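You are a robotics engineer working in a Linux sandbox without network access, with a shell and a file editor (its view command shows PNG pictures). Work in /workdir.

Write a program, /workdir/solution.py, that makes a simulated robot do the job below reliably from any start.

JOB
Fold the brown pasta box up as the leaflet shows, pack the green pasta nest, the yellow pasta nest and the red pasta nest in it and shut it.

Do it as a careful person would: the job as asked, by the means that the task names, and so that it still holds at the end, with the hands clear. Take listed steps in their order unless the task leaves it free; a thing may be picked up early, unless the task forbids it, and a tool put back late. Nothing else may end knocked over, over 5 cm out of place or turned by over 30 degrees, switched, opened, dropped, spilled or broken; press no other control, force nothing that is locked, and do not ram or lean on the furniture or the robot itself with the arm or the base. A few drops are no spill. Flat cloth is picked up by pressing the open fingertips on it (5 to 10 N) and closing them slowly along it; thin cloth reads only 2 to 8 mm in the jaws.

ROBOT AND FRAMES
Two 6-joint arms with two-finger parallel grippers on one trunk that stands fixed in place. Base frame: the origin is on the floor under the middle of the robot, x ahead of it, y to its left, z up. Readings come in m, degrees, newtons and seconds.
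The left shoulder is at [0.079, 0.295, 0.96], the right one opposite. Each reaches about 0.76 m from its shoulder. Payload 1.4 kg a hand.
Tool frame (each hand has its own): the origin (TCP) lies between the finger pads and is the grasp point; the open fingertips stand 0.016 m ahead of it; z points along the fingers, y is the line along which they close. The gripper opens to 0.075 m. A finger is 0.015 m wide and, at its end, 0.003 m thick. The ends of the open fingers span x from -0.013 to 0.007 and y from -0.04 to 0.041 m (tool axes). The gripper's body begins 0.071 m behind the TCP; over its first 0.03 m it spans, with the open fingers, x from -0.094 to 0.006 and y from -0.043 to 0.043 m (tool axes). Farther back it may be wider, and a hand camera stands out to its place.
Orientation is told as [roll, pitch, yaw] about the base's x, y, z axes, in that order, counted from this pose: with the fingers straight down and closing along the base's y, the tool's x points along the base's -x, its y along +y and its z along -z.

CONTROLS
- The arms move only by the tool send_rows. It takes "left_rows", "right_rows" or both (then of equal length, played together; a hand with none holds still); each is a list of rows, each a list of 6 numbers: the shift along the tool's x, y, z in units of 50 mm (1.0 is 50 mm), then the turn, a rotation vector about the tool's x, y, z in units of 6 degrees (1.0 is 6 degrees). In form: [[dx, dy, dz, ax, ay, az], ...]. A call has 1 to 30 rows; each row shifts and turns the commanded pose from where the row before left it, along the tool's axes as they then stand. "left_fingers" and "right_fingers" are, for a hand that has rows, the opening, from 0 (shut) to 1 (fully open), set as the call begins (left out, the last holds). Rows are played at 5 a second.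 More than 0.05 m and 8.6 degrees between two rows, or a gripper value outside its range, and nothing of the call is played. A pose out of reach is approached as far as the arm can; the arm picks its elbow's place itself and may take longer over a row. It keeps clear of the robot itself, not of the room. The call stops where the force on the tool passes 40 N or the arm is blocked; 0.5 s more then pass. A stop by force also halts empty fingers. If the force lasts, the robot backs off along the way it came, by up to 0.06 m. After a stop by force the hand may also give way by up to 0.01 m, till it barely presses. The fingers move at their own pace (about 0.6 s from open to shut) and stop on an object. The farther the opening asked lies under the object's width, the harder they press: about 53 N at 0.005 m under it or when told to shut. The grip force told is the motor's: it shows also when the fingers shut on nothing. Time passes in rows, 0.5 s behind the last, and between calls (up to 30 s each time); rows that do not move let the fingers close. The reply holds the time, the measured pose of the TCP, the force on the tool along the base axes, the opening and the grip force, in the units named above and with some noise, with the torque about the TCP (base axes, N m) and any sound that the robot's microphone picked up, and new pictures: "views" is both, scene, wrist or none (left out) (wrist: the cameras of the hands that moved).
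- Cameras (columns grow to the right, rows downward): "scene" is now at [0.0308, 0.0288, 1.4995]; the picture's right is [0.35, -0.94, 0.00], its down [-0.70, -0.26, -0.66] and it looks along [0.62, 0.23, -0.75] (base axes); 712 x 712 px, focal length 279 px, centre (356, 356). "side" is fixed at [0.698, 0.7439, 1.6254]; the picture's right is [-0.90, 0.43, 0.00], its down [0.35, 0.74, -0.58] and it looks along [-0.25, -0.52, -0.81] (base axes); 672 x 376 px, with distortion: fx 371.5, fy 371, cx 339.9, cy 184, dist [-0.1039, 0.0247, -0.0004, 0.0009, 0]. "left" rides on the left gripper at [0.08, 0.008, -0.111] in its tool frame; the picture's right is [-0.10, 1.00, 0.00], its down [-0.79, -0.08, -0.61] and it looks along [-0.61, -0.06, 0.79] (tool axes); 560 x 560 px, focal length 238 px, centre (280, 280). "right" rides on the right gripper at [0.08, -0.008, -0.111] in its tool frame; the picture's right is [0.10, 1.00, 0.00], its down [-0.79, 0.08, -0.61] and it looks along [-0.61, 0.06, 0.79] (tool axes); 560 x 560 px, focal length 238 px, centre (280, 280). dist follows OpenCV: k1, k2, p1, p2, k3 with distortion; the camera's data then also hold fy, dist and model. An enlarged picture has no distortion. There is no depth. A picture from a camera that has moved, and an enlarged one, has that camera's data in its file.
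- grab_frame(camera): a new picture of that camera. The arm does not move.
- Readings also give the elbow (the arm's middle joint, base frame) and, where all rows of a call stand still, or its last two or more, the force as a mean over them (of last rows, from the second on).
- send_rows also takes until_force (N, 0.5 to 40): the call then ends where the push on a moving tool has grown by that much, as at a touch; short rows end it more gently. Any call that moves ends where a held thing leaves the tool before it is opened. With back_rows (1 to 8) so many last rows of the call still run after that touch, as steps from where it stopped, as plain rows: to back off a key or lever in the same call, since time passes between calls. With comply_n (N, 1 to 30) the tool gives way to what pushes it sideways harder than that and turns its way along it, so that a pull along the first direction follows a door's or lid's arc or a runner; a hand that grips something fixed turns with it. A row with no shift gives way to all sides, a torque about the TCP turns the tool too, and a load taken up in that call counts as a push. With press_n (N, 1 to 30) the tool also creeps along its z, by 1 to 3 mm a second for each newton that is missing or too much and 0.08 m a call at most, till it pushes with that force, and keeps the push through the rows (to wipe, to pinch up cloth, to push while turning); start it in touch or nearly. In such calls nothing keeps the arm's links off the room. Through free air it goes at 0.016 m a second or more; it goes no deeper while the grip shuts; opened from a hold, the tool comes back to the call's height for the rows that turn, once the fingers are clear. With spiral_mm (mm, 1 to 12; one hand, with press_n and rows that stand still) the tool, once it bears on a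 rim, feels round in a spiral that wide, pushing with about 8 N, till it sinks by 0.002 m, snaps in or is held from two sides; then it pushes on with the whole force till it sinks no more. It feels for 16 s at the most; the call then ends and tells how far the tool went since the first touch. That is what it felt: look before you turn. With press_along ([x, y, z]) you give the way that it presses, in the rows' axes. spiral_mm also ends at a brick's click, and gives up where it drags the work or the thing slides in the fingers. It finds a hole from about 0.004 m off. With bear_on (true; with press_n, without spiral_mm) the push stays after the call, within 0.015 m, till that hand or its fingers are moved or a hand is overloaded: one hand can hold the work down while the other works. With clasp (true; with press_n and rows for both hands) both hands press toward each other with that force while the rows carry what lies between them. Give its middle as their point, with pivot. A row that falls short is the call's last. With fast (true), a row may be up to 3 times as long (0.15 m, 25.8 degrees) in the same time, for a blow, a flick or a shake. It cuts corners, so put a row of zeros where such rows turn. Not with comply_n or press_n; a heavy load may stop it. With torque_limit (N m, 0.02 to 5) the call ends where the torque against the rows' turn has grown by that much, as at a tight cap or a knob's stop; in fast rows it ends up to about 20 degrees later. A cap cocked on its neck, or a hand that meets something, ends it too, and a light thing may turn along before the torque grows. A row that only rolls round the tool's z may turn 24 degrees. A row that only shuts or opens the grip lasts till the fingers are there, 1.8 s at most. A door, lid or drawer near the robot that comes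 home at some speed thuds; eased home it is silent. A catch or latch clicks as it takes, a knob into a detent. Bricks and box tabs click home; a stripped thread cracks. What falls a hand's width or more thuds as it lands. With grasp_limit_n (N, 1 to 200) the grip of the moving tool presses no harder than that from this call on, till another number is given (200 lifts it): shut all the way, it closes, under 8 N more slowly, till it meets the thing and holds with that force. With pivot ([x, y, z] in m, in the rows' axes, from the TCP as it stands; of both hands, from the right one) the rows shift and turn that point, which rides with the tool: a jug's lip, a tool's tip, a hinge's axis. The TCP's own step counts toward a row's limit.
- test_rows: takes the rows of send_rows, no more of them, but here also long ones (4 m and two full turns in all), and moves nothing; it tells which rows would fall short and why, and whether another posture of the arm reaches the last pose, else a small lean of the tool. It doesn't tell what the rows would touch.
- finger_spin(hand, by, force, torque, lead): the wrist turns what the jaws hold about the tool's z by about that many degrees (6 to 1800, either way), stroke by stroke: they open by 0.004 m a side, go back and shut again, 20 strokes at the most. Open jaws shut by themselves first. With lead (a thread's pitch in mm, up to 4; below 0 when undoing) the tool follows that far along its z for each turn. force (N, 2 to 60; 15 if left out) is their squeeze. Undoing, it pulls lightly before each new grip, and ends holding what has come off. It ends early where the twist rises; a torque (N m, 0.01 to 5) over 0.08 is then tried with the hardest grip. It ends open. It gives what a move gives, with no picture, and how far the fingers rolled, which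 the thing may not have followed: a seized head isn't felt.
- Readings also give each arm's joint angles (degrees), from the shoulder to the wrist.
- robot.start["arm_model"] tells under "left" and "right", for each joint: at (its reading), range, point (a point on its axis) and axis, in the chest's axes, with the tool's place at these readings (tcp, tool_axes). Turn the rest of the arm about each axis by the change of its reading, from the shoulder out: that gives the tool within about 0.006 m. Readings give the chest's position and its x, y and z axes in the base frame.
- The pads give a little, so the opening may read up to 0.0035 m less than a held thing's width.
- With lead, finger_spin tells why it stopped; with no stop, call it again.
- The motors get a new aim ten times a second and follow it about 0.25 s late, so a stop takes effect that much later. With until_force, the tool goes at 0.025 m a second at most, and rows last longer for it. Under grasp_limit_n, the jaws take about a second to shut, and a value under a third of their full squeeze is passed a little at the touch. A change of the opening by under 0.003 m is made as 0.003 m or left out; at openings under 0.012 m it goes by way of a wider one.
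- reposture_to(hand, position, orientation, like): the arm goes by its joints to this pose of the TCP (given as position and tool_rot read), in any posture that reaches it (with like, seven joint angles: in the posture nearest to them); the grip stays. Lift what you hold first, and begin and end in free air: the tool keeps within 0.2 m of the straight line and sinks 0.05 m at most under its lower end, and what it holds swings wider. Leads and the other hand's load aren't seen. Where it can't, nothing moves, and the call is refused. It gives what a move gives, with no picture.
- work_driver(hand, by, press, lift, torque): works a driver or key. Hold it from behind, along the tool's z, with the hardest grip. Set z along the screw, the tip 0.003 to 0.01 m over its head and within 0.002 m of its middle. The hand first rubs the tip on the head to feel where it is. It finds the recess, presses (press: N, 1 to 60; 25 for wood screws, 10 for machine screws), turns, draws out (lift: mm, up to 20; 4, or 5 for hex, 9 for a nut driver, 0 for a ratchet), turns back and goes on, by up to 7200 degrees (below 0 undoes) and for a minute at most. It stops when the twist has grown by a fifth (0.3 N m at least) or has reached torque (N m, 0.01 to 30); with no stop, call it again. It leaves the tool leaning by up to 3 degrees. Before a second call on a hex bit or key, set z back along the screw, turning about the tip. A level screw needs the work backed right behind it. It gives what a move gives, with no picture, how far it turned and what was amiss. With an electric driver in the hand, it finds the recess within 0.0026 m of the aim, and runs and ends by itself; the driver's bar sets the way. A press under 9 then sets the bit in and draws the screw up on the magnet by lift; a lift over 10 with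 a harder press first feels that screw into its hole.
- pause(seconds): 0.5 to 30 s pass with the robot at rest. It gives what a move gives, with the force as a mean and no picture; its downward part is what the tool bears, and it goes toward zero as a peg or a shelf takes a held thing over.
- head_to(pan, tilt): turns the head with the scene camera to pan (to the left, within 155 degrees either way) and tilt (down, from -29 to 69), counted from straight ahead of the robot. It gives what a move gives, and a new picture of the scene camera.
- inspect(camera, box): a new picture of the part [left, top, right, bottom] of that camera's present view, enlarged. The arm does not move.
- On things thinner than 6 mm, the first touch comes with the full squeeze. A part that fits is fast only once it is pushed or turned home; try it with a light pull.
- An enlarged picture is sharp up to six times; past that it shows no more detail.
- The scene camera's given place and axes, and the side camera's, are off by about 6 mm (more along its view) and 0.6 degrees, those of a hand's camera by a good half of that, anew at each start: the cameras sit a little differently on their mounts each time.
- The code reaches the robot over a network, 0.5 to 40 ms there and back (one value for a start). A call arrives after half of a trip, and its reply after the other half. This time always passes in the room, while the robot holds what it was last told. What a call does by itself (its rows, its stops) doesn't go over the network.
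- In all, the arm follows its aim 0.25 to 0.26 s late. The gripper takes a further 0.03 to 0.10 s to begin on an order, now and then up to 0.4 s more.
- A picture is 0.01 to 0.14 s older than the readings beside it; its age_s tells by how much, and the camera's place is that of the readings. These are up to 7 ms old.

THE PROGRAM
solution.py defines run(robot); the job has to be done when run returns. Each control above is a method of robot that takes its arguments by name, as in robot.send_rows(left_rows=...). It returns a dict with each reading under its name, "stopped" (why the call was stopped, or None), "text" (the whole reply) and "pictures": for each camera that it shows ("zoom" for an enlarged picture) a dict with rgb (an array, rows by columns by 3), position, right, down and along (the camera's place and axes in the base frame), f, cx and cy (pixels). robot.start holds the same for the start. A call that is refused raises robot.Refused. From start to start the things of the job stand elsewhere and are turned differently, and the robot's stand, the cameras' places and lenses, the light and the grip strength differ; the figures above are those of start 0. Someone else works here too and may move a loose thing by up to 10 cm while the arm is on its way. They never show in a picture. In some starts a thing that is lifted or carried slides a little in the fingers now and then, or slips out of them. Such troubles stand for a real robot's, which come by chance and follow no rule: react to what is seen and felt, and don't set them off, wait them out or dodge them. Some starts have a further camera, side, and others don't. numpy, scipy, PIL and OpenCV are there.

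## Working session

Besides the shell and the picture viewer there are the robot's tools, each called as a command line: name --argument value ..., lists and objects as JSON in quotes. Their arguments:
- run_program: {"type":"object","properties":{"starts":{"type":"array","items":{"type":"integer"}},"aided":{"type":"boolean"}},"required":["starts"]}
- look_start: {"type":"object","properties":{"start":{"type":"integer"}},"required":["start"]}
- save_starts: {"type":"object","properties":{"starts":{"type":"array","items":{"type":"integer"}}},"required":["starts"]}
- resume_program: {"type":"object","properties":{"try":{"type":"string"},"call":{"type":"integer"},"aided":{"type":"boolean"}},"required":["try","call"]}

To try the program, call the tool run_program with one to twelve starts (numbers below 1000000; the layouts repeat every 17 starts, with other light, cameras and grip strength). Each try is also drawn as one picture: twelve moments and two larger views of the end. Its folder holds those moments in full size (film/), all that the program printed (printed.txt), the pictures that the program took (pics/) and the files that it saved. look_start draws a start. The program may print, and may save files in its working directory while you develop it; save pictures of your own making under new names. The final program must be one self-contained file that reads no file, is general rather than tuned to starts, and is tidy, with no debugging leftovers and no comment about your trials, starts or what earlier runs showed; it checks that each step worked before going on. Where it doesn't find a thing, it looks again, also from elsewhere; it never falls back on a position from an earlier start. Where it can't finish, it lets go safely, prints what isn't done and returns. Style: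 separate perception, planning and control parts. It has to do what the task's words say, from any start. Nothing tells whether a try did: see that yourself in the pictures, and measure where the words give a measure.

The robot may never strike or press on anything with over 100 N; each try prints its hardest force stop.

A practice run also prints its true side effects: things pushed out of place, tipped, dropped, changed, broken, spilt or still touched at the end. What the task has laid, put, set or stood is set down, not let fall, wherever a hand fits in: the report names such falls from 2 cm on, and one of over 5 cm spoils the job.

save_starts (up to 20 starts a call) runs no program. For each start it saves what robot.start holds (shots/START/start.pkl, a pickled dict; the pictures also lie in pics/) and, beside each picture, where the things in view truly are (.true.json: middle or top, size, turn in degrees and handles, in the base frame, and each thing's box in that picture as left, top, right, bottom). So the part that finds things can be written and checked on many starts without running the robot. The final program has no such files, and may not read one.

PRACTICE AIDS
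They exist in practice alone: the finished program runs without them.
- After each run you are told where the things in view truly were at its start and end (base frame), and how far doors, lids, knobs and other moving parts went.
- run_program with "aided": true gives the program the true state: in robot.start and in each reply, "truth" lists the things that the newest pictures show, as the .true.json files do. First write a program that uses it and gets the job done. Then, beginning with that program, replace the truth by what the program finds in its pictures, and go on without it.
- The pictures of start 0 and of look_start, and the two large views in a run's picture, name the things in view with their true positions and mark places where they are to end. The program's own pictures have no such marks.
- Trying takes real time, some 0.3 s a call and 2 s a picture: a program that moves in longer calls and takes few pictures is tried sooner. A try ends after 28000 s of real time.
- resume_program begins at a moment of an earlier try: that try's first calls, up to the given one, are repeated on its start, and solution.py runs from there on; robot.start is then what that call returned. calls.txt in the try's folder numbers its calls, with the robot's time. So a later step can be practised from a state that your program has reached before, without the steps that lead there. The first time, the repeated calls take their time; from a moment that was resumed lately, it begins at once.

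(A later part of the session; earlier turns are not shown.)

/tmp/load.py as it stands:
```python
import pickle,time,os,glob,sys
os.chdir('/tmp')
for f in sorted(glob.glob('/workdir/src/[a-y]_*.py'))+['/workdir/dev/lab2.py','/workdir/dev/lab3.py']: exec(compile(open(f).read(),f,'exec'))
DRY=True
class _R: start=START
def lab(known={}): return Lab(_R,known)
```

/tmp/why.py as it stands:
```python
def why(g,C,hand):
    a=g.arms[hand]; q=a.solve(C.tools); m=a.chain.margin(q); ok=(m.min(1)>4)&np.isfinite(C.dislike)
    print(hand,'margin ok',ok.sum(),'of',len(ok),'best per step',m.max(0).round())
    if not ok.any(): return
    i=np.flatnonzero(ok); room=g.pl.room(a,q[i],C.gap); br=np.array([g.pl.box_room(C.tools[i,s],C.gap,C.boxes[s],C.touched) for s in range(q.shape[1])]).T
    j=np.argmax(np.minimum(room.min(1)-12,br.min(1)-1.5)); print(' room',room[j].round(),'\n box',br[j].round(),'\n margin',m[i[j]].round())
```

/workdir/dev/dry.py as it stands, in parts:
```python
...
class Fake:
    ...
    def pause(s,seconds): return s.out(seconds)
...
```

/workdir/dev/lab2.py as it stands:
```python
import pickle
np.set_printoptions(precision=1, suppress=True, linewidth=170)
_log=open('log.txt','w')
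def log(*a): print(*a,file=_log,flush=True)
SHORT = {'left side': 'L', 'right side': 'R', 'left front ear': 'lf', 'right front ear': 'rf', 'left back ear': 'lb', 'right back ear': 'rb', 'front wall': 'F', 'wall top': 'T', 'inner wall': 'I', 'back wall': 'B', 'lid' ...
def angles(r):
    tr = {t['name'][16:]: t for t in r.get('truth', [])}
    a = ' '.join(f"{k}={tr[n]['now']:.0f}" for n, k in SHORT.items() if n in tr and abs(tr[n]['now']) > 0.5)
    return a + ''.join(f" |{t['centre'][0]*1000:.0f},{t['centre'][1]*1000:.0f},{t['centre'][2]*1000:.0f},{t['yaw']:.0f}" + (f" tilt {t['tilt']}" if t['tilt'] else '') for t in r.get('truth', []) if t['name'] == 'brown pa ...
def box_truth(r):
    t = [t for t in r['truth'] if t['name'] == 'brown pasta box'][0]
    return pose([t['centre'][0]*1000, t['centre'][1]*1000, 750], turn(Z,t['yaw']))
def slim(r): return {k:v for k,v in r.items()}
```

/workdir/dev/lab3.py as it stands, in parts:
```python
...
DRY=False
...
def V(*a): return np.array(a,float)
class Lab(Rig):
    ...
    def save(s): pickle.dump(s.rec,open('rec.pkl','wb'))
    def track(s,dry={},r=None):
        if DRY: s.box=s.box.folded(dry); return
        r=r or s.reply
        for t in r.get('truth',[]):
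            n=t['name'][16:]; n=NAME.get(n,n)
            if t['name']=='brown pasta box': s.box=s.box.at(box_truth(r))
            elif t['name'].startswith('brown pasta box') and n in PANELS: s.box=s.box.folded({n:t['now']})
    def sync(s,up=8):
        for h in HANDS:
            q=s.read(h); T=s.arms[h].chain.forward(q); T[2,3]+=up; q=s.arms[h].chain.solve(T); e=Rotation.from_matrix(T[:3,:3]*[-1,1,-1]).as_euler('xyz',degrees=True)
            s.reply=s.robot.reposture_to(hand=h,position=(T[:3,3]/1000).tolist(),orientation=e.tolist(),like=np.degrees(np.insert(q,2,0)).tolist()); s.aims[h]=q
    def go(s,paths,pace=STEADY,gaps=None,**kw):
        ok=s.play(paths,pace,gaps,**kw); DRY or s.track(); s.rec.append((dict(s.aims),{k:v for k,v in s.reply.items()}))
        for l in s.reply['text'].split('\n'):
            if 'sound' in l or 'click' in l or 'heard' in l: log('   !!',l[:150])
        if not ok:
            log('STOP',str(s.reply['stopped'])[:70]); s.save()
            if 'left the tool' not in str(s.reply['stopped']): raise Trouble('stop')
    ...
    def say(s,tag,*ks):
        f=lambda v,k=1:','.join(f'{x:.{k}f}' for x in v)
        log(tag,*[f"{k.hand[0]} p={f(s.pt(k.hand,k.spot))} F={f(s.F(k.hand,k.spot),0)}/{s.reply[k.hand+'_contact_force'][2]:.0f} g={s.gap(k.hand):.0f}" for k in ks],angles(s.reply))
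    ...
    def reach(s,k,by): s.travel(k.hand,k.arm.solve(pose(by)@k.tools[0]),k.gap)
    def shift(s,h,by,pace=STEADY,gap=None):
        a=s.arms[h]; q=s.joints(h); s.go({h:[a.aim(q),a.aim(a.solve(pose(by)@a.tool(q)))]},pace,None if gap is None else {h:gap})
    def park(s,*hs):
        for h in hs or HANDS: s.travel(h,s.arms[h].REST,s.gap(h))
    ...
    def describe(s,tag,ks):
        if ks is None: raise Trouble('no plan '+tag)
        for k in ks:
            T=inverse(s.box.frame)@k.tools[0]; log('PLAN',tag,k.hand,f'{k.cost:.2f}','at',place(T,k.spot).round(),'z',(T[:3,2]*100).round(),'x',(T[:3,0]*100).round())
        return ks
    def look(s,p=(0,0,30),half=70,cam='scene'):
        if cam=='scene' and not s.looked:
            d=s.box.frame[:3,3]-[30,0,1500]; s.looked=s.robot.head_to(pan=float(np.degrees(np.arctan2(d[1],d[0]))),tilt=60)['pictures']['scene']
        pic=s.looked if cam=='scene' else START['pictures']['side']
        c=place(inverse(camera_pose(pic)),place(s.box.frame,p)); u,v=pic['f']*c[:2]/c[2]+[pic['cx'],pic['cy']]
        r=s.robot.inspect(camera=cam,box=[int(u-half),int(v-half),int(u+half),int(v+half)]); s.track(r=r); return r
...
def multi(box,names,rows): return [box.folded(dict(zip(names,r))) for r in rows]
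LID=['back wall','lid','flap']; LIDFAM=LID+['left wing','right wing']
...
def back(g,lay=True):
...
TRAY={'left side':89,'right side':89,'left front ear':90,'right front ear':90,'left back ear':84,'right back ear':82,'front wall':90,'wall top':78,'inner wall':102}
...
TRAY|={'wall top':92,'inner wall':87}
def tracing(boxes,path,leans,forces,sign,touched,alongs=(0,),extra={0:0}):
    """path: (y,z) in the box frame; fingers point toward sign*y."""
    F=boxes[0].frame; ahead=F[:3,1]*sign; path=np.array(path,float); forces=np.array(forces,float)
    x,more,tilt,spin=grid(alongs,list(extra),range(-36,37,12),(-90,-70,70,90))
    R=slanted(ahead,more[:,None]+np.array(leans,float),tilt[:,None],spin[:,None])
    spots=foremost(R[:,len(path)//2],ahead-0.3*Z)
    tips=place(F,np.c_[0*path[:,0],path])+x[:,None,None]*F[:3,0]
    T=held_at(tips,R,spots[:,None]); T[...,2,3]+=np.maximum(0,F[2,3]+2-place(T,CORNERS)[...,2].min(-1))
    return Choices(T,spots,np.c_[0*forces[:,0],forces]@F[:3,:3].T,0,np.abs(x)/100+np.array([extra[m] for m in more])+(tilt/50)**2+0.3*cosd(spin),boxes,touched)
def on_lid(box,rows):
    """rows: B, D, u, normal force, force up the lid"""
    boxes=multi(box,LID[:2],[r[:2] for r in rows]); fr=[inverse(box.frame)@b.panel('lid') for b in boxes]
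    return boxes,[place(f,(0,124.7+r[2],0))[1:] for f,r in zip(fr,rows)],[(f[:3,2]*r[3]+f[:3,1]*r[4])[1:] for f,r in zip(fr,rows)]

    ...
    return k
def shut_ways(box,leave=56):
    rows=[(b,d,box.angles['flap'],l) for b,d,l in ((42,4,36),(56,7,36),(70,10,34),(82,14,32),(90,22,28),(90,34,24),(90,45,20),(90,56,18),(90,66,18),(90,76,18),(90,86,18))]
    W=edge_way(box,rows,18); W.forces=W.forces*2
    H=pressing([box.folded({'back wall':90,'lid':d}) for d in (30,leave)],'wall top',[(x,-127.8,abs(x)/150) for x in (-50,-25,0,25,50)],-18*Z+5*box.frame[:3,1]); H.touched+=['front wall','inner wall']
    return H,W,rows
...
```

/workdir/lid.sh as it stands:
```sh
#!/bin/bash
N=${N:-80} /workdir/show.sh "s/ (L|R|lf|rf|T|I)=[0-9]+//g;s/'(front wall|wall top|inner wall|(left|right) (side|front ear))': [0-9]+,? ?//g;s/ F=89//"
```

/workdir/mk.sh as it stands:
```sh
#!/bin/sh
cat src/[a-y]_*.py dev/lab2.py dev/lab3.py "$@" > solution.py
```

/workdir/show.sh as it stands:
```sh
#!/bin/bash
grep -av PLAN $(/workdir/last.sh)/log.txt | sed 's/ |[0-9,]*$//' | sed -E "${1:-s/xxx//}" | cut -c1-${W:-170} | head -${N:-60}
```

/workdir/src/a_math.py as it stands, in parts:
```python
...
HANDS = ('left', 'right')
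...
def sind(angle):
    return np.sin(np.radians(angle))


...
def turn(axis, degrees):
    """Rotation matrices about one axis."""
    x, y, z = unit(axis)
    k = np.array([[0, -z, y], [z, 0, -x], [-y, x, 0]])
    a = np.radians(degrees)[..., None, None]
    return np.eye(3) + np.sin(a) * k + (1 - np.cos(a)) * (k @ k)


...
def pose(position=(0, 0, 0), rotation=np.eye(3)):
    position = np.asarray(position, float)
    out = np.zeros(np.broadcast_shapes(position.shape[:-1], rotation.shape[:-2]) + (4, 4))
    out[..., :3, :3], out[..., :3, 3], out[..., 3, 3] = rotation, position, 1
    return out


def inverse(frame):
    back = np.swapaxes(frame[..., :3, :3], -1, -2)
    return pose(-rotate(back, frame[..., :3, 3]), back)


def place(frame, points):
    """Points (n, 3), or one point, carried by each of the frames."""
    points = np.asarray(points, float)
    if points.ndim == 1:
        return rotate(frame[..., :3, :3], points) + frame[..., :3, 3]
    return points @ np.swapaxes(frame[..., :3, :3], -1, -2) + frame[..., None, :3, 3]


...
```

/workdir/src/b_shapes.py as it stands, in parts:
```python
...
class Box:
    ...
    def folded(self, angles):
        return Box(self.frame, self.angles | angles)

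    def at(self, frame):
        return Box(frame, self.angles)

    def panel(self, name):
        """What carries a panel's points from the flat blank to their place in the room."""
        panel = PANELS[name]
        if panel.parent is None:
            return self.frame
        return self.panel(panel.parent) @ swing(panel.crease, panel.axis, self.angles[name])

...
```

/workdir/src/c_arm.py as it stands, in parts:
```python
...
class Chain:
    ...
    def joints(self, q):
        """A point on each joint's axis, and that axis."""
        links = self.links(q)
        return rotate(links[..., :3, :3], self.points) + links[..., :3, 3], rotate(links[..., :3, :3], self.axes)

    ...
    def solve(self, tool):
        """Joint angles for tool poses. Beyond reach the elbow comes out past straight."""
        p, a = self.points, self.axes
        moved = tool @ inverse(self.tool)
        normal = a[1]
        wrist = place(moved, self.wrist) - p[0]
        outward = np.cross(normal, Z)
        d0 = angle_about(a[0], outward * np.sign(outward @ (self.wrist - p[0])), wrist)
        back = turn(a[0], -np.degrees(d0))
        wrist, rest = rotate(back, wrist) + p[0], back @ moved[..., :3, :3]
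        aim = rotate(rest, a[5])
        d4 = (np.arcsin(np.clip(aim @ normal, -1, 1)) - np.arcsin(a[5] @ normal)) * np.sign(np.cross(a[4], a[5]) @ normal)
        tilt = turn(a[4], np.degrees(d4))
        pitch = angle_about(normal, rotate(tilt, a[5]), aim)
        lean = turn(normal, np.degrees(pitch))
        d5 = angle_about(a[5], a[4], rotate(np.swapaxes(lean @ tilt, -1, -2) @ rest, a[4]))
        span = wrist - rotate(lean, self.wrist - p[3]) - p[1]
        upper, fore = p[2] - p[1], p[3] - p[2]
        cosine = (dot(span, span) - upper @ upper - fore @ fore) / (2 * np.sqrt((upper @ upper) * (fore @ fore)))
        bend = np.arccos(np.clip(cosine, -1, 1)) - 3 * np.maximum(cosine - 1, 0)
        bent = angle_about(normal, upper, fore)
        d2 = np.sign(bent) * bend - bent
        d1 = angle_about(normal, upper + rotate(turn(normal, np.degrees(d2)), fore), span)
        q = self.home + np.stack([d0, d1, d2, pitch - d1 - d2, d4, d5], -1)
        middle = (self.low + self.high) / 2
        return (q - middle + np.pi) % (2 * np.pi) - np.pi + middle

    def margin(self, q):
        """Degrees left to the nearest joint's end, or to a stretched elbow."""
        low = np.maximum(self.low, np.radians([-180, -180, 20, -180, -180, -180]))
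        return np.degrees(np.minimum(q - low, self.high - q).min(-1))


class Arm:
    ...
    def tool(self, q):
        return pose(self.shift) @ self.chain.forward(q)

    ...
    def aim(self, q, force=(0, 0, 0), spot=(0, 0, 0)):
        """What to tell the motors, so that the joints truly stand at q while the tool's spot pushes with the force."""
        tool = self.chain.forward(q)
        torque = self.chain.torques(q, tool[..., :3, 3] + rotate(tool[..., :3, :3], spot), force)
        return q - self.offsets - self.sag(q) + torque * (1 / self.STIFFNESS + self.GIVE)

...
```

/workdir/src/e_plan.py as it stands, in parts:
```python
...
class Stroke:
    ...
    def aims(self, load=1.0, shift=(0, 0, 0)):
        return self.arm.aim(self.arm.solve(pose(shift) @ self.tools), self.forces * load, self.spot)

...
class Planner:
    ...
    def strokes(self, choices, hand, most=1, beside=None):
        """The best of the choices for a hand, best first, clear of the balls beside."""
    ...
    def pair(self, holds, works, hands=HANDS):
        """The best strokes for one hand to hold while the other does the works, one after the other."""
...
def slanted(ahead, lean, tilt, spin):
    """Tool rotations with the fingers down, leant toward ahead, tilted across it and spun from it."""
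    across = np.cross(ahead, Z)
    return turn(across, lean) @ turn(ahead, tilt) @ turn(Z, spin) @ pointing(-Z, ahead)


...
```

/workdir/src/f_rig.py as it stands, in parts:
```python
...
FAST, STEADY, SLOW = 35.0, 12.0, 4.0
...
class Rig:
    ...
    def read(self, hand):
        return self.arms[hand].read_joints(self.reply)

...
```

resume_program --try "runs/046_start9" --call 428 --aided true

```text
start 9: the program ran to its end; ended at 895 s after 28 calls; force stops 0; side effects: pasta box lid is still touched; picture: runs/048_start9/film.png
truly, at the start (base frame, m): brown pasta box middle [0.392, 0.069, 0.751], turned 45.0 degrees; green pasta nest middle [0.655, -0.325, 0.771], turned 47.0 degrees; brown pasta box inside top [0.391, 0.07, 0.753], turned 45.0 degrees; yellow pasta nest middle [0.589, -0.264, 0.771], turned 97.0 degrees; red pasta nest middle [0.523, -0.202, 0.771], turned 147.0 degrees; brown pasta box left back ear middle [0.24, 0.058, 0.751], turned to 0.0 degrees (shut 90.0, open 0.0); brown pasta box left side middle [0.31, -0.013, 0.751], turned to 0.0 degrees (shut 90.0, open 0.0); brown pasta box back wall middle [0.321, 0.14, 0.751], turned to -0.0 degrees (shut 90.0, open 0.0); brown pasta box left lid wing middle [0.177, 0.135, 0.751], turned to 0.0 degrees (shut 90.0, open 0.0); brown pasta box lid middle [0.253, 0.208, 0.751], turned to 0.0 degrees (shut 90.0, open 0.0); brown pasta box left front ear middle [0.383, -0.085, 0.751], turned to -0.0 degrees (shut 90.0, open 0.0); brown pasta box front wall middle [0.464, -0.002, 0.751], turned to -0.0 degrees (shut 90.0, open 0.0); pasta board middle [0.589, -0.264, 0.754], turned 47.0 degrees; brown pasta box right back ear middle [0.403, 0.221, 0.751],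 turned to 0.0 degrees (shut 90.0, open 0.0); brown pasta box wall top middle [0.483, -0.022, 0.751], turned to -0.0 degrees (shut 90.0, open 0.0); brown pasta box lid flap middle [0.189, 0.272, 0.751], turned to 0.0 degrees (shut 90.0, open 0.0)
truly, at the end (base frame, m): brown pasta box middle [0.596, -0.076, 0.775], turned 11.0 degrees; green pasta nest middle [0.666, -0.353, 0.771], turned 52.0 degrees; brown pasta box inside top [0.596, -0.075, 0.777], turned 11.0 degrees; yellow pasta nest middle [0.596, -0.297, 0.771], turned 102.0 degrees; red pasta nest middle [0.525, -0.24, 0.771], turned 151.0 degrees; brown pasta box left side middle [0.507, -0.101, 0.798], turned to 89.4 degrees (shut 90.0, open 0.0); brown pasta box left back ear middle [0.521, -0.03, 0.821], turned to 95.7 degrees (shut 90.0, open 0.0); brown pasta box inner wall middle [0.61, -0.148, 0.777], turned to 87.4 degrees (shut 90.0, open 0.0); brown pasta box back wall middle [0.581, -0.001, 0.823], turned to 64.1 degrees (shut 90.0, open 0.0); brown pasta box wall top middle [0.612, -0.159, 0.798], turned to 91.7 degrees (shut 90.0, open 0.0); brown pasta box front wall middle [0.611, -0.155, 0.774], turned to 89.4 degrees (shut 90.0, open 0.0); brown pasta box left lid wing middle [0.5, -0.035, 0.921], turned to 93.3 degrees (shut 90.0, open 0.0); brown pasta box lid middle [0.581, -0.001, 0.919], turned to 9.7 degrees (shut 90.0, open 0.0); brown pasta box right back ear middle [0.648, -0.006, 0.821], turned to 96.3 degrees (shut 90.0, open 0.0); brown pasta box right side middle [0.687, -0.066, 0.798], turned to 89.4 degrees (shut 90.0, open 0.0); brown pasta box lid flap middle [0.585, -0.022, 0.985], turned to 101.7 degrees (shut 90.0, open 0.0)
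truly, parts that move: brown pasta box left back ear turns from 90 (shut) to 0 (open) degrees: 0 at the start, 0 to 95.8 on the way, 95.7 at the end; brown pasta box left side turns from 90 (shut) to 0 (open) degrees: 0 at the start, 0 to 89.4 on the way, 89.4 at the end; brown pasta box back wall turns from 90 (shut) to 0 (open) degrees: -0 at the start, -0 to 90.7 on the way, 64.1 at the end; brown pasta box left lid wing turns from 90 (shut) to 0 (open) degrees: 0 at the start, 0 to 94.6 on the way, 93.3 at the end; brown pasta box lid turns from 90 (shut) to 0 (open) degrees: 0 at the start, 0 to 20.6 on the way, 9.7 at the end; brown pasta box left front ear turns from 90 (shut) to 0 (open) degrees: -0 at the start, -0 to 89.6 on the way, 89.6 at the end; brown pasta box front wall turns from 90 (shut) to 0 (open) degrees: -0 at the start, -0 to 89.4 on the way, 89.4 at the end; brown pasta box right back ear turns from 90 (shut) to 0 (open) degrees: 0 at the start, 0 to 96.7 on the way, 96.3 at the end
```

```bash
cd /workdir && N=40 ./lid.sh | sed -E 's/ (lb|rb)=9[5-7]//g;s/ g=0//g;s/ F=90//' 
```

```text
hold r p=-48.7,-52.4,25.0 F=-1,-0,-3/3 B=42 D=6 lw=95
shut l p=-0.2,169.7,155.1 F=0,1,1/-2 r p=-56.0,-39.6,20.7 F=-1,-0,-1/0 B=54 D=7 P=102 lw=95 rw=90
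shut l p=-7.1,115.8,176.3 F=0,-1,-3/-1 r p=-57.1,-9.8,21.6 F=-1,0,-2/1 B=70 D=10 P=102 lw=95 rw=90 |537,-11,752,42 tilt 1
shut l p=-20.8,82.6,169.4 F=-0,-2,-3/-1 r p=-64.2,-7.1,21.6 F=-1,0,-2/1 B=77 D=11 P=102 lw=94 rw=90 |549,-13,756,36 tilt 3
shut l p=-29.1,63.6,156.4 F=-0,-1,-1/1 r p=-70.1,-5.1,21.6 F=-1,-0,-2/1 B=85 D=12 P=102 lw=94 rw=90 |558,-15,755,32 tilt 2
shut l p=-33.4,50.9,141.5 F=-0,-1,-2/-1 r p=-75.1,-4.0,21.1 F=-1,-0,-1/0 B=91 D=15 P=102 lw=94 rw=90 |566,-18,752,28
shut l p=-38.0,48.2,123.1 F=-0,-2,-3/0 r p=-81.1,-3.1,20.2 F=-0,-0,-1/1 B=91 D=21 P=102 lw=93 rw=90 |576,-25,752,22
shut l p=-42.5,59.7,103.1 F=1,-3,-4/2 B=91 D=17 P=102 lw=93 rw=90 |588,-46,751,17
shut l p=-43.3,69.9,80.8 F=0,-2,-3/1 B=91 D=12 P=102 lw=93 |593,-62,751,14
shut l p=-44.3,74.4,60.5 F=-0,-2,-3/2 B=90 D=10 P=102 lw=93 |596,-73,752,11
press l p=-52.3,80.6,44.3 F=-1,0,1/1 B=90 D=12 P=102 lw=93 |596,-74,752,11
press l p=-59.3,88.4,33.3 F=-0,-0,-1/0 B=88 D=12 P=102 lw=93 |595,-74,751,11
press l p=-72.0,102.3,15.2 F=-1,0,-3/4 B=84 D=12 lw=93 |595,-74,751,11
off l p=-74.3,105.0,70.9 F=-0,0,3/-3 B=64 D=10 lw=93 |596,-76,775,11 tilt 18
off l p=-73.6,104.5,72.4 F=-0,0,2/-2 B=64 D=10 lw=93 |596,-76,775,11 tilt 18
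```

View /workdir/runs/048_start9/film.png

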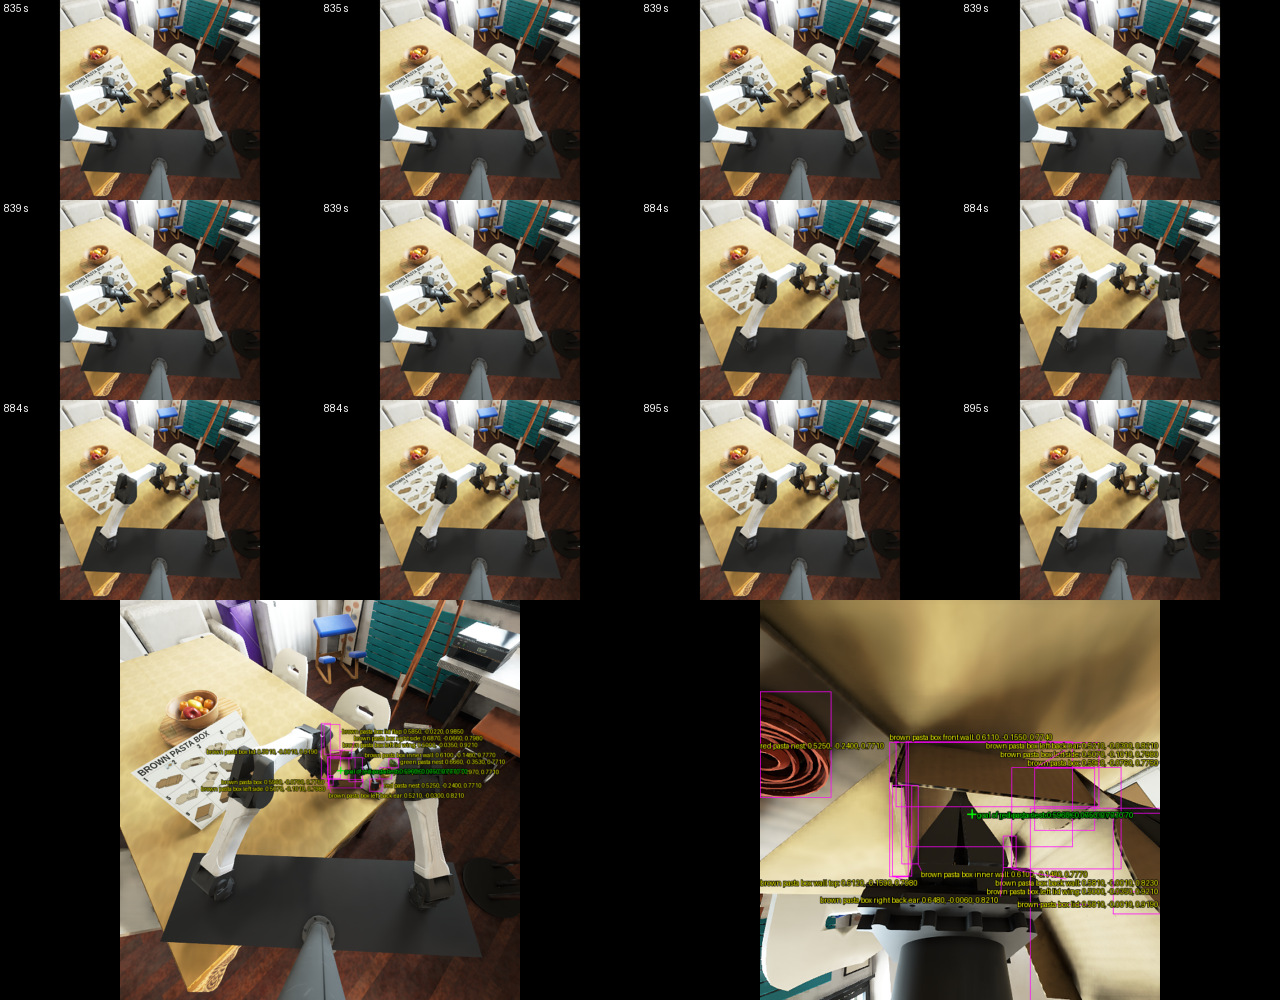

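```bash
cd /workdir && python3 - <<'E'
p='dev/lab3.py'; s=open(p).read()
s=s.replace("def tracing(boxes,path,leans,forces,sign,touched,alongs=(0,),extra={0:0}):","def tracing(boxes,path,leans,forces,sign,touched,alongs=(0,),extra={0:0},spins=(-90,-70,70,90)):")
s=s.replace("range(-36,37,12),(-90,-70,70,90))\n    R=slanted(ahead,more","range(-36,37,12),spins)\n    R=slanted(ahead,more")
s=s[:s.index('def shut_ways')]
s+='''def shut_ways(box,u=65):
    B0,D0=box.angles['back wall'],box.angles['lid']
    rows=[(b,d,u,f,0) for b,d,f in ((B0-4,D0-3,0),(56,8,1),(70,10,1.5),(82,13,2),(90,20,2.5),(90,32,3),(90,44,3),(90,56,3),(90,66,2),(90,76,2),(90,88,2))]
    boxes,path,F=on_lid(box,rows); W=tracing(boxes,path,[55,50,45,42,40,38,35,32,30,28,25],F,-1,LIDFAM,(0,),{0:0,8:0.1},(-40,-20,0,20,40)); W.dislike=W.dislike-0.3*0
    H=tracing([box.folded({'back wall':90,'lid':d}) for d in (30,50,70,90)],[(-79,35)]*4,[0]*4,[(1.5,0)]*4,1,['front wall','wall top'],(0,),{8:0.2,16:0.1,24:0,32:0,40:0.1},range(-135,136,45))
    return H,W,rows
def shut2(g):
    H,W,rows=shut_ways(g.box)
    if DRY: exec(open('/tmp/why.py').read(),globals()); why(g,H,'right'); why(g,W,'left')
    hold,k=g.describe('shut',g.pl.pair(H,[W])); y=g.box.frame[:3,1]
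    g.reach(hold,-12*y); g.go({hold.hand:hold.aims(0)[0]},SLOW); g.reach(k,y*10-5*Z)
    for idx in ([0,1],[2,3],[4],[5],[6],[7],[8],[9],[10]): g.go({k.hand:k.aims()[idx],hold.hand:hold.aims()[[0]*len(idx)]},10); g.say('shut',k,hold)
    g.look((0,0,50),70)
    return hold,k
'''
open(p,'w').write(s)
E
cat > dev/e22.py <<'E'
KN=TRAY|{'left back ear':96,'right back ear':97,'flap':102,'left wing':95,'right wing':90,'back wall':43,'lid':7}
def run(robot):
    g=Lab(robot,KN); g.box=g.box.at(pose((504,19,750),turn(Z,45))); g.sync(); g.look((0,60,30),90)
    try:
        g.park(); hold,k=shut2(g); y=g.box.frame[:3,1]
        for f in (6,12,24): g.go({k.hand:k.arm.aim(k.joints[-1],-f*Z-f*y/4,k.spot),hold.hand:hold.aims(f/6)[0]},SLOW,rest=3); g.say('press',k)
        g.look((0,0,30),70)
        g.reply=robot.pause(seconds=5); g.shift(hold.hand,-30*y); g.shift(k.hand,80*Z+40*y); g.look((0,0,30),70); g.say('off',k); g.reply=robot.pause(seconds=10); g.say('off',k)
    except Trouble as e: log('TROUBLE',e)
    g.save()
E
./mk.sh dev/e22.py && python3 dev/dry.py rest; grep -a PLAN /tmp/log.txt
```

```text
last: TROUBLE no plan shut
right margin ok 68 of 245 best per step [60. 60. 60. 60.]
 room [28. 28. 28. 28.] 
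 box [9. 9. 9. 9.] 
 margin [11. 11. 11. 11.]
left margin ok 4 of 70 best per step [26. 29. 31. 27. 24. 23. 21. 20. 20. 19. 19.]
 room [23. 56. 76. 80. 77. 75. 73. 70. 67. 64. 56.] 
 box [-6. 12. 15. 15. 14. 13. 12. 11.  5. -2. -7.] 
 margin [22. 19. 16. 14. 11. 11. 10. 10. 10. 10. 10.]
dry t 4.4
```

```bash
cd /workdir && sed -i 's/\[55,50,45,42,40,38,35,32,30,28,25\],F,-1,LIDFAM,(0,),{0:0,8:0.1},(-40,-20,0,20,40))/[50,46,42,38,35,32,28,24,20,17,15],F,-1,LIDFAM,(0,),{-6:0.1,0:0,8:0.1,16:0.2},range(-90,91,22))/' dev/lab3.py && ./mk.sh dev/e22.py && python3 dev/dry.py rest; grep -a PLAN /tmp/log.txt
```

```text
last: TROUBLE no plan shut
right margin ok 68 of 245 best per step [60. 60. 60. 60.]
 room [28. 28. 28. 28.] 
 box [9. 9. 9. 9.] 
 margin [11. 11. 11. 11.]
left margin ok 70 of 252 best per step [43. 54. 58. 56. 55. 54. 53. 53. 52. 52. 52.]
 room [26. 57. 76. 85. 83. 81. 79. 77. 74. 72. 69.] 
 box [-1. 15. 15. 15. 14. 14. 13. 12. 12. 11.  5.] 
 margin [12. 11. 10.  9.  8.  8.  9.  9.  9.  9.  9.]
dry t 4.4
```

```bash
cd /workdir && python3 - <<'E'
p='dev/lab3.py'; s=open(p).read()
s=s.replace("rows=[(b,d,u,f,0) for b,d,f in ((B0-4,D0-3,0),(56,8,1),","rows=[(b,d,u+max(0,80-b),f,0) for b,d,f in ((B0-4,D0-3,0),(56,8,1),")
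open(p,'w').write(s)
E
./mk.sh dev/e22.py && python3 dev/dry.py rest; grep -a PLAN /tmp/log.txt
```

```text
last: off l p=6.4,66.1,98.2 F=0,0,0/0 g=0 |392,69,751,45
right margin ok 68 of 245 best per step [60. 60. 60. 60.]
 room [28. 28. 28. 28.] 
 box [9. 9. 9. 9.] 
 margin [11. 11. 11. 11.]
left margin ok 69 of 252 best per step [40. 54. 58. 56. 55. 54. 53. 53. 52. 52. 52.]
 room [45. 87. 94. 92. 90. 88. 85. 82. 78. 75. 71.] 
 box [13. 14. 15. 15. 15. 14. 14. 14. 14. 13. 13.] 
 margin [13. 26. 37. 44. 44. 44. 44. 44. 44. 44. 44.]
dry t 47.699999999999996
PLAN shut right 0.06 at [  0. -79.  35.] z [-21.  52. -83.] x [-98. -11.  18.]
PLAN shut left 0.01 at [  0. 192. 103.] z [  0. -77. -64.] x [-100.   -0.    0.]
```

```bash
cd /workdir && cat > /tmp/t.py <<'E'
exec(open('/tmp/load.py').read())
g=lab(TRAY|{'left back ear':96,'right back ear':97,'flap':102,'left wing':95,'right wing':90,'back wall':43,'lid':7}); g.box=g.box.at(pose((504,19,750),turn(Z,45)))
H,W,rows=shut_ways(g.box)
for h in HANDS:
  for k in g.pl.strokes(H,h,3): print(h,k.cost,k.tools[0,:3,3],k.tools[0,:3,2]*100,np.degrees(k.joints[0]),k.arm.chain.margin(k.joints[0]),np.abs(k.arm.tool(k.joints[0])-k.tools[0]).max())
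print(np.degrees(k.arm.chain.low),np.degrees(k.arm.chain.high))
E
python3 /tmp/t.py; grep -a "PLAN\|TROUBLE" /tmp/log.txt
```

```text
left 1.8369701987210297e-17 [561.8 -47.3 798.6] [-28.8  28.8 -91.4] [ 38.5  48.9  88.5  66.4  92.6 -95.9] 21.557683897705992 224.4230429582404
left 0.05760000000000002 [566.6 -42.8 799. ] [-13.4  42.8 -89.4] [ 40.8  41.9 104.9  56.3 103.7 -94. ] 24.01720167113006 247.57740429745616
left 0.07036447309111625 [568.1 -41.5 799.4] [-13.4  42.8 -89.4] [ 33.6  56.8  71.2  73.4 106.4  79.1] 14.64424038815108 211.51589372812174
right 0.05760000000000002 [567.1 -45.  797.7] [-51.4  22.  -83. ] [ 22.2  40.3 110.1  54.9  66.6 -31.6] 33.05520691292604 315.85695663105247
right 0.15760000000000005 [568.3 -46.1 796. ] [-59.2  29.8 -74.9] [ 20.7  53.1  86.5  71.3  60.8 -36.9] 16.701024107273984 265.05650980959564
right 0.26973203435596427 [573.2 -42.1 794.7] [-51.4  22.  -83. ] [19.7 47.7 97.7 60.9 67.7 10.9] 27.117482438421384 291.0432131149375
[-148.  -88.    2.  -88.    2. -118.] [173. 118. 175.  88. 178. 118.]
```

```bash
cd /workdir && cat >> /tmp/t.py <<'E'
np.set_printoptions(precision=3)
print(k.tools[0],k.arm.tool(k.joints[0]),k.arm.chain.points,k.arm.chain.axes,np.degrees(k.arm.chain.home),k.arm.chain.wrist,sep='\n')
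E
python3 /tmp/t.py | tail -23
```

```text
[-148.  -88.    2.  -88.    2. -118.] [173. 118. 175.  88. 178. 118.]
[[ -0.858   0.01   -0.514 573.201]
 [ -0.12    0.968   0.22  -42.073]
 [  0.499   0.25   -0.83  794.651]
 [  0.      0.      0.      1.   ]]
[[  -0.858    0.01    -0.514  282.158]
 [  -0.12     0.968    0.22  -146.081]
 [   0.499    0.25    -0.83   786.571]
 [   0.       0.       0.       1.   ]]
[[  60.  -299.9  919. ]
 [  79.8 -297.2  959.9]
 [ 162.8 -286.  1210.3]
 [ 412.6 -252.2 1203.1]
 [ 452.1 -246.9 1129.3]
 [ 413.1 -252.3 1093.8]]
[[ 0.     0.     1.   ]
 [-0.134  0.991  0.   ]
 [-0.134  0.991  0.   ]
 [-0.134  0.991  0.   ]
 [-0.991 -0.134 -0.004]
 [ 0.004 -0.003 -1.   ]]
[ 7.7  18.49 86.9  74.38 90.19  7.51]
[ 412.941 -252.201 1129.139]
```

```bash
cd /workdir && sed -i 's/- 3 \* np.maximum(cosine - 1, 0)/- np.clip(3 * (cosine - 1), 0, 1)/' src/c_arm.py && python3 /tmp/t.py | head -6; ./mk.sh dev/e22.py && python3 dev/dry.py rest; grep -a PLAN /tmp/log.txt
```

```text
right 0.5184 [563.  -46.4 799. ] [ 18.3  64.8 -73.9] [ 18.   64.2  53.9  35.1  55.9 -10.7] 33.87684982671939 0.012421233872011328
right 0.5487128480680025 [564.3 -47.8 797.6] [ 11.2  71.9 -68.6] [16.  69.9 44.9 41.2 48.7 -9.2] 24.88655214288484 0.013187838147104003
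right 0.6336501312853103 [561.6 -45.  800.1] [ 25.8  57.3 -77.8] [ 20.3  59.6  61.1  29.7  63.3 -12.4] 41.12566055134037 0.011699191115795315
[-148.  -88.    2.  -88.    2. -118.] [173. 118. 175.  88. 178. 118.]
[[ -0.687  -0.68    0.258 561.553]
 [ -0.457   0.68    0.573 -44.989]
last: off l p=6.4,66.1,98.2 F=0,0,0/0 g=0 |392,69,751,45
right margin ok 33 of 245 best per step [60. 60. 60. 60.]
 room [21. 21. 21. 21.] 
 box [9. 9. 9. 9.] 
 margin [12. 12. 12. 12.]
left margin ok 69 of 252 best per step [40. 54. 58. 56. 55. 54. 53. 53. 52. 52. 52.]
 room [45. 87. 94. 92. 90. 88. 85. 82. 78. 75. 71.] 
 box [13. 14. 15. 15. 15. 14. 14. 14. 14. 13. 13.] 
 margin [13. 26. 37. 44. 44. 44. 44. 44. 44. 44. 44.]
dry t 48.099999999999994
PLAN shut right 0.52 at [ -0. -79.  35.] z [ 59.  33. -74.] x [-81.  24. -54.]
PLAN shut left 0.01 at [  0. 192. 103.] z [  0. -77. -64.] x [-100.   -0.    0.]
```

resume_program --try "runs/046_start9" --call 428 --aided true

```text
start 9: the program ran to its end; ended at 893 s after 28 calls; force stops 0; side effects: pasta box lid is still touched; picture: runs/049_start9/film.png
truly, at the start (base frame, m): brown pasta box middle [0.392, 0.069, 0.751], turned 45.0 degrees; green pasta nest middle [0.655, -0.325, 0.771], turned 47.0 degrees; brown pasta box inside top [0.391, 0.07, 0.753], turned 45.0 degrees; yellow pasta nest middle [0.589, -0.264, 0.771], turned 97.0 degrees; red pasta nest middle [0.523, -0.202, 0.771], turned 147.0 degrees; brown pasta box left back ear middle [0.24, 0.058, 0.751], turned to 0.0 degrees (shut 90.0, open 0.0); brown pasta box left side middle [0.31, -0.013, 0.751], turned to 0.0 degrees (shut 90.0, open 0.0); brown pasta box back wall middle [0.321, 0.14, 0.751], turned to -0.0 degrees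 (shut 90.0, open 0.0); brown pasta box left lid wing middle [0.177, 0.135, 0.751], turned to 0.0 degrees (shut 90.0, open 0.0); brown pasta box lid middle [0.253, 0.208, 0.751], turned to 0.0 degrees (shut 90.0, open 0.0); brown pasta box left front ear middle [0.383, -0.085, 0.751], turned to -0.0 degrees (shut 90.0, open 0.0); brown pasta box front wall middle [0.464, -0.002, 0.751], turned to -0.0 degrees (shut 90.0, open 0.0); pasta board middle [0.589, -0.264, 0.754], turned 47.0 degrees; brown pasta box right back ear middle [0.403, 0.221, 0.751], turned to 0.0 degrees (shut 90.0, open 0.0); brown pasta box wall top middle [0.483, -0.022, 0.751], turned to -0.0 degrees (shut 90.0, open 0.0); brown pasta box lid flap middle [0.189, 0.272, 0.751], turned to 0.0 degrees (shut 90.0, open 0.0)
truly, at the end (base frame, m): brown pasta box middle [0.511, 0.011, 0.752], turned 45.0 degrees; green pasta nest middle [0.655, -0.325, 0.771], turned 47.0 degrees; yellow pasta nest middle [0.589, -0.264, 0.771], turned 97.0 degrees; red pasta nest middle [0.523, -0.202, 0.771], turned 147.0 degrees; brown pasta box wall top middle [0.563, -0.041, 0.799], turned to 91.6 degrees (shut 90.0, open 0.0); brown pasta box lid middle [0.462, 0.061, 0.857], turned to 58.0 degrees (shut 90.0, open 0.0); brown pasta box front wall middle [0.565, -0.043, 0.776], turned to 89.4 degrees (shut 90.0, open 0.0); brown pasta box lid flap middle [0.496, 0.027, 0.908], turned to 101.7 degrees (shut 90.0, open 0.0); brown pasta box inner wall middle [0.56, -0.038, 0.776], turned to 87.5 degrees (shut 90.0, open 0.0); brown pasta box left front ear middle [0.518, -0.085, 0.776], turned to 89.6 degrees (shut 90.0, open 0.0); brown pasta box right lid wing middle [0.537, 0.109, 0.851], turned to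 89.8 degrees (shut 90.0, open 0.0); brown pasta box left lid wing middle [0.414, -0.012, 0.851], turned to 94.4 degrees (shut 90.0, open 0.0); brown pasta box back wall middle [0.448, 0.075, 0.772], turned to 58.8 degrees (shut 90.0, open 0.0); brown pasta box right back ear middle [0.505, 0.109, 0.776], turned to 89.8 degrees (shut 90.0, open 0.0); brown pasta box left back ear middle [0.413, 0.019, 0.776], turned to 88.6 degrees (shut 90.0, open 0.0); brown pasta box left side middle [0.446, -0.053, 0.776], turned to 89.8 degrees (shut 90.0, open 0.0)
truly, parts that move: brown pasta box left back ear turns from 90 (shut) to 0 (open) degrees: 0 at the start, 0 to 96 on the way, 88.6 at the end; brown pasta box left side turns from 90 (shut) to 0 (open) degrees: 0 at the start, 0 to 89.8 on the way, 89.8 at the end; brown pasta box back wall turns from 90 (shut) to 0 (open) degrees: -0 at the start, -0 to 90.8 on the way, 58.8 at the end; brown pasta box left lid wing turns from 90 (shut) to 0 (open) degrees: 0 at the start, 0 to 94.6 on the way, 94.4 at the end; brown pasta box lid turns from 90 (shut) to 0 (open) degrees: 0 at the start, 0 to 92.4 on the way, 58 at the end; brown pasta box left front ear turns from 90 (shut) to 0 (open) degrees: -0 at the start, -0 to 90 on the way, 89.6 at the end; brown pasta box front wall turns from 90 (shut) to 0 (open) degrees: -0 at the start, -0 to 90.5 on the way, 89.4 at the end; brown pasta box right back ear turns from 90 (shut) to 0 (open) degrees: 0 at the start, 0 to 96.8 on the way, 89.8 at the end
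```

```bash
cd /workdir && N=40 ./lid.sh | sed -E 's/ (lb|rb)=9[5-7]//g;s/ g=0//g;s/ F=90//'
```

```text
shut l p=0.6,141.0,122.4 F=0,1,-1/1 r p=-2.0,-75.3,32.5 F=-0,0,1/-1 B=58 D=8 P=102 lw=95 rw=90
shut l p=1.8,75.5,117.3 F=-1,-4,-4/-0 r p=-2.7,-76.0,32.6 F=-1,0,1/-2 B=84 D=11 P=102 lw=95 rw=90
shut l p=0.5,53.8,113.8 F=-0,-4,-4/1 r p=-3.4,-76.8,32.2 F=-0,1,1/-2 B=91 D=17 P=102 lw=95 rw=90 |504,20,754,45 tilt 2
shut l p=0.4,44.3,107.0 F=-1,-4,-4/0 r p=-2.6,-77.8,31.8 F=-0,1,1/-1 B=91 D=27 P=102 lw=95 rw=90 |504,19,755,45 tilt 3
shut l p=-0.1,39.2,95.6 F=-0,-3,-3/1 r p=-2.3,-75.4,31.9 F=-1,1,2/-2 B=91 D=38 P=102 lw=95 rw=90
shut l p=-0.4,29.7,86.0 F=-0,-3,-3/1 r p=-1.1,-75.8,31.9 F=-1,1,1/-1 B=91 D=51 P=102 lw=95 rw=90
shut l p=0.0,23.7,77.8 F=-0,-2,-4/2 r p=-1.0,-75.7,32.0 F=-1,1,1/-2 B=91 D=61 P=102 lw=95 rw=90
shut l p=-0.1,18.6,68.2 F=-1,-1,-4/2 r p=-1.0,-75.7,32.0 F=-1,1,1/-1 B=91 D=71 P=102 lw=95 rw=90
shut l p=0.5,15.5,54.7 F=-0,-0,-4/2 r p=-1.1,-75.6,32.0 F=-1,1,1/-1 B=91 D=85 P=102 rw=90
press l p=0.2,14.9,49.1 F=0,-1,-3/2 B=91 D=91 P=102 rw=90
press l p=1.9,14.9,47.8 F=-0,-1,-9/8 B=91 D=92 P=102 rw=90
press l p=0.8,14.1,48.8 F=-0,-3,-22/26 B=91 D=92 P=102 rw=90
off l p=1.5,58.0,126.8 F=1,0,3/0 lb=89 rb=90 B=59 D=58 P=102 lw=94 rw=90
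off l p=1.6,58.3,127.1 F=1,0,2/0 lb=89 rb=90 B=59 D=58 P=102 lw=94 rw=90
```

```bash
cd /workdir
python3 - <<'E'
p='dev/lab3.py'; s=open(p).read()
s=s[:s.index('def shut_ways')]
s+='''def shut_ways(box):
    B0,D0,P0=[box.angles[n] for n in LID]
    rows=[(b,d,u,f,0) for b,d,u,f in ((B0-4,D0-3,100,0),(56,8,90,1),(70,10,80,1.5),(82,13,72,2),(90,20,68,2),(90,34,66,2.5),(90,48,65,2.5),(90,62,63,2),(90,67,62,3),(90,72,61,4),(90,77,60,4),(90,83,60,4),(90,90,60,5))]
    boxes,path,F=on_lid(box,rows); boxes=[b.folded({'flap':max(P0,100*(b.angles['lid']>65))}) for b in boxes]
    W=tracing(boxes,path,[50,46,42,40,38,37,36,35,35,35,34,31,28],F,-1,LIDFAM,(0,),{0:0},(-90,90)); W.gap=75
    R=W.tools[:,0,:3,:3]; off=np.sign(R[:,:,1]@-box.frame[:3,1])[:,None]*37.5*Y; W.tools=W.tools@pose(-off)[:,None]; W.spots=W.spots+off
    H=tracing([box.folded({'back wall':90,'lid':d}) for d in (30,50,64)],[(-79,35)]*3,[0]*3,[(1.5,0)]*3,1,['front wall','wall top'],(0,),{8:0.2,16:0.1,24:0,32:0,40:0.1},range(-135,136,45))
    T=[(62,P0-2,-10,0),(62,66,-10,1),(62,80,-10,2),(62,95,-9,2.5),(62,110,-7,3),(67,110,3,3.5),(72,107,11,4),(77,103,20,4.5)]
    boxes=multi(box,LID,[(90,d,p) for d,p,_,_ in T]); path=[]
    for b,(d,p,up,f) in zip(boxes,T):
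        fr=inverse(box.frame)@b.panel('flap'); path.append((place(fr,(0,308.5,0))+(up*V(0,-sind(10),1) if up<0 else -up*fr[:3,1]))[1:])
    K=tracing(boxes,path,[0]*8,[(t[3],0) for t in T],1,['flap','wall top','front wall','inner wall'],(0,),{4:0.1,10:0,16:0.1},(-110,-90,-70,70,90,110))
    return H,W,K
def shut2(g):
    H,W,K=shut_ways(g.box)
    if DRY: exec(open('/tmp/why.py').read(),globals()); why(g,H,'right'); why(g,K,'right'); why(g,W,'left')
    k,hold,t=g.describe('shut',g.pl.pair(W,[H,K])); y=g.box.frame[:3,1]
    g.reach(hold,-12*y); g.go({hold.hand:hold.aims(0)[0]},SLOW); g.reach(k,y*10-5*Z)
    for idx in ([0,1,2],[3,4],[5,6],[7]): g.go({k.hand:k.aims()[idx],hold.hand:hold.aims()[[0]*len(idx)]},10); g.say('shut',k,hold)
    g.track({'back wall':90,'lid':62}); g.reach(t,-10*y)
    for i,j in zip(range(8),(7,7,7,7,7,8,9,10)): g.go({t.hand:t.aims()[i],k.hand:k.aims()[j]},6); g.say('tuck',k,t)
    g.look((0,-30,50),50); g.shift(t.hand,-30*y+5*Z); g.say('out',k)
    for j in (11,12): g.go({k.hand:k.aims()[j]},SLOW); g.say('down',k)
    return t,k
'''
open(p,'w').write(s)
E
cat > dev/e22.py <<'E'
KN=TRAY|{'left back ear':96,'right back ear':97,'flap':52,'left wing':95,'right wing':90,'back wall':4,'lid':3}
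def run(robot):
    g=Lab(robot,KN); g.box=g.box.at(pose((504,19,750),turn(Z,45))); g.sync(); g.look((0,130,0),90)
    try:
        back(g,False); g.track({'back wall':43,'lid':7}); g.park(); log('CALLS',len(g.rec))
        t,k=shut2(g); y=g.box.frame[:3,1]
        for f in (10,20): g.go({k.hand:k.arm.aim(k.joints[-1],-f*Z,k.spot)},SLOW,rest=3); g.say('press',k)
        g.look((0,0,30),70)
        g.reply=robot.pause(seconds=5); g.shift(k.hand,80*Z+40*y); g.look((0,0,30),70); g.say('off',k); g.reply=robot.pause(seconds=20); g.say('off',k)
    except Trouble as e: log('TROUBLE',e)
    g.save()
E
./mk.sh dev/e22.py && python3 dev/dry.py rest; grep -a PLAN /tmp/log.txt
```

```text
last: off l p=-4.9,108.4,78.8 F=0,0,0/0 g=75 |392,69,751,45
right margin ok 33 of 245 best per step [60. 60. 60.]
 room [21. 21. 21.] 
 box [9. 9. 7.] 
 margin [12. 12. 12.]
right margin ok 10 of 126 best per step [50. 52. 54. 56. 57. 57. 57. 57.]
 room [50. 51. 52. 53. 55. 54. 53. 52.] 
 box [15. 15. 15. 15.  7.  5.  4.  5.] 
 margin [30. 34. 37. 40. 42. 42. 41. 41.]
left margin ok 11 of 14 best per step [35. 42. 51. 57. 56. 55. 54. 54. 54. 54. 54. 54. 54.]
 room [35. 67. 95. 94. 91. 89. 87. 85. 84. 83. 82. 81. 80.] 
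 box [ 7. 14. 15. 15. 15. 15. 15. 14. 14. 14. 14. 14. 14.] 
 margin [ 8. 21. 32. 40. 42. 41. 41. 41. 41. 41. 41. 41. 41.]
dry t 105.60000000000002
PLAN back right 0.48 at [  0. -25.   3.] z [ 47.  13. -87.] x [-78.  52. -34.]
PLAN back left 0.16 at [  0. 285.  34.] z [-21. -49. -85.] x [-92. -20.  34.]
PLAN shut left 0.00 at [  0. 188.  99.] z [  0. -77. -64.] x [-100.   -0.    0.]
PLAN shut right 0.75 at [  0. -79.  35.] z [ 59.  33. -74.] x [-57.  82.  -9.]
PLAN shut right 0.98 at [ -0. -86.  93.] z [ 59.  22. -78.] x [-76.  48. -44.]
```

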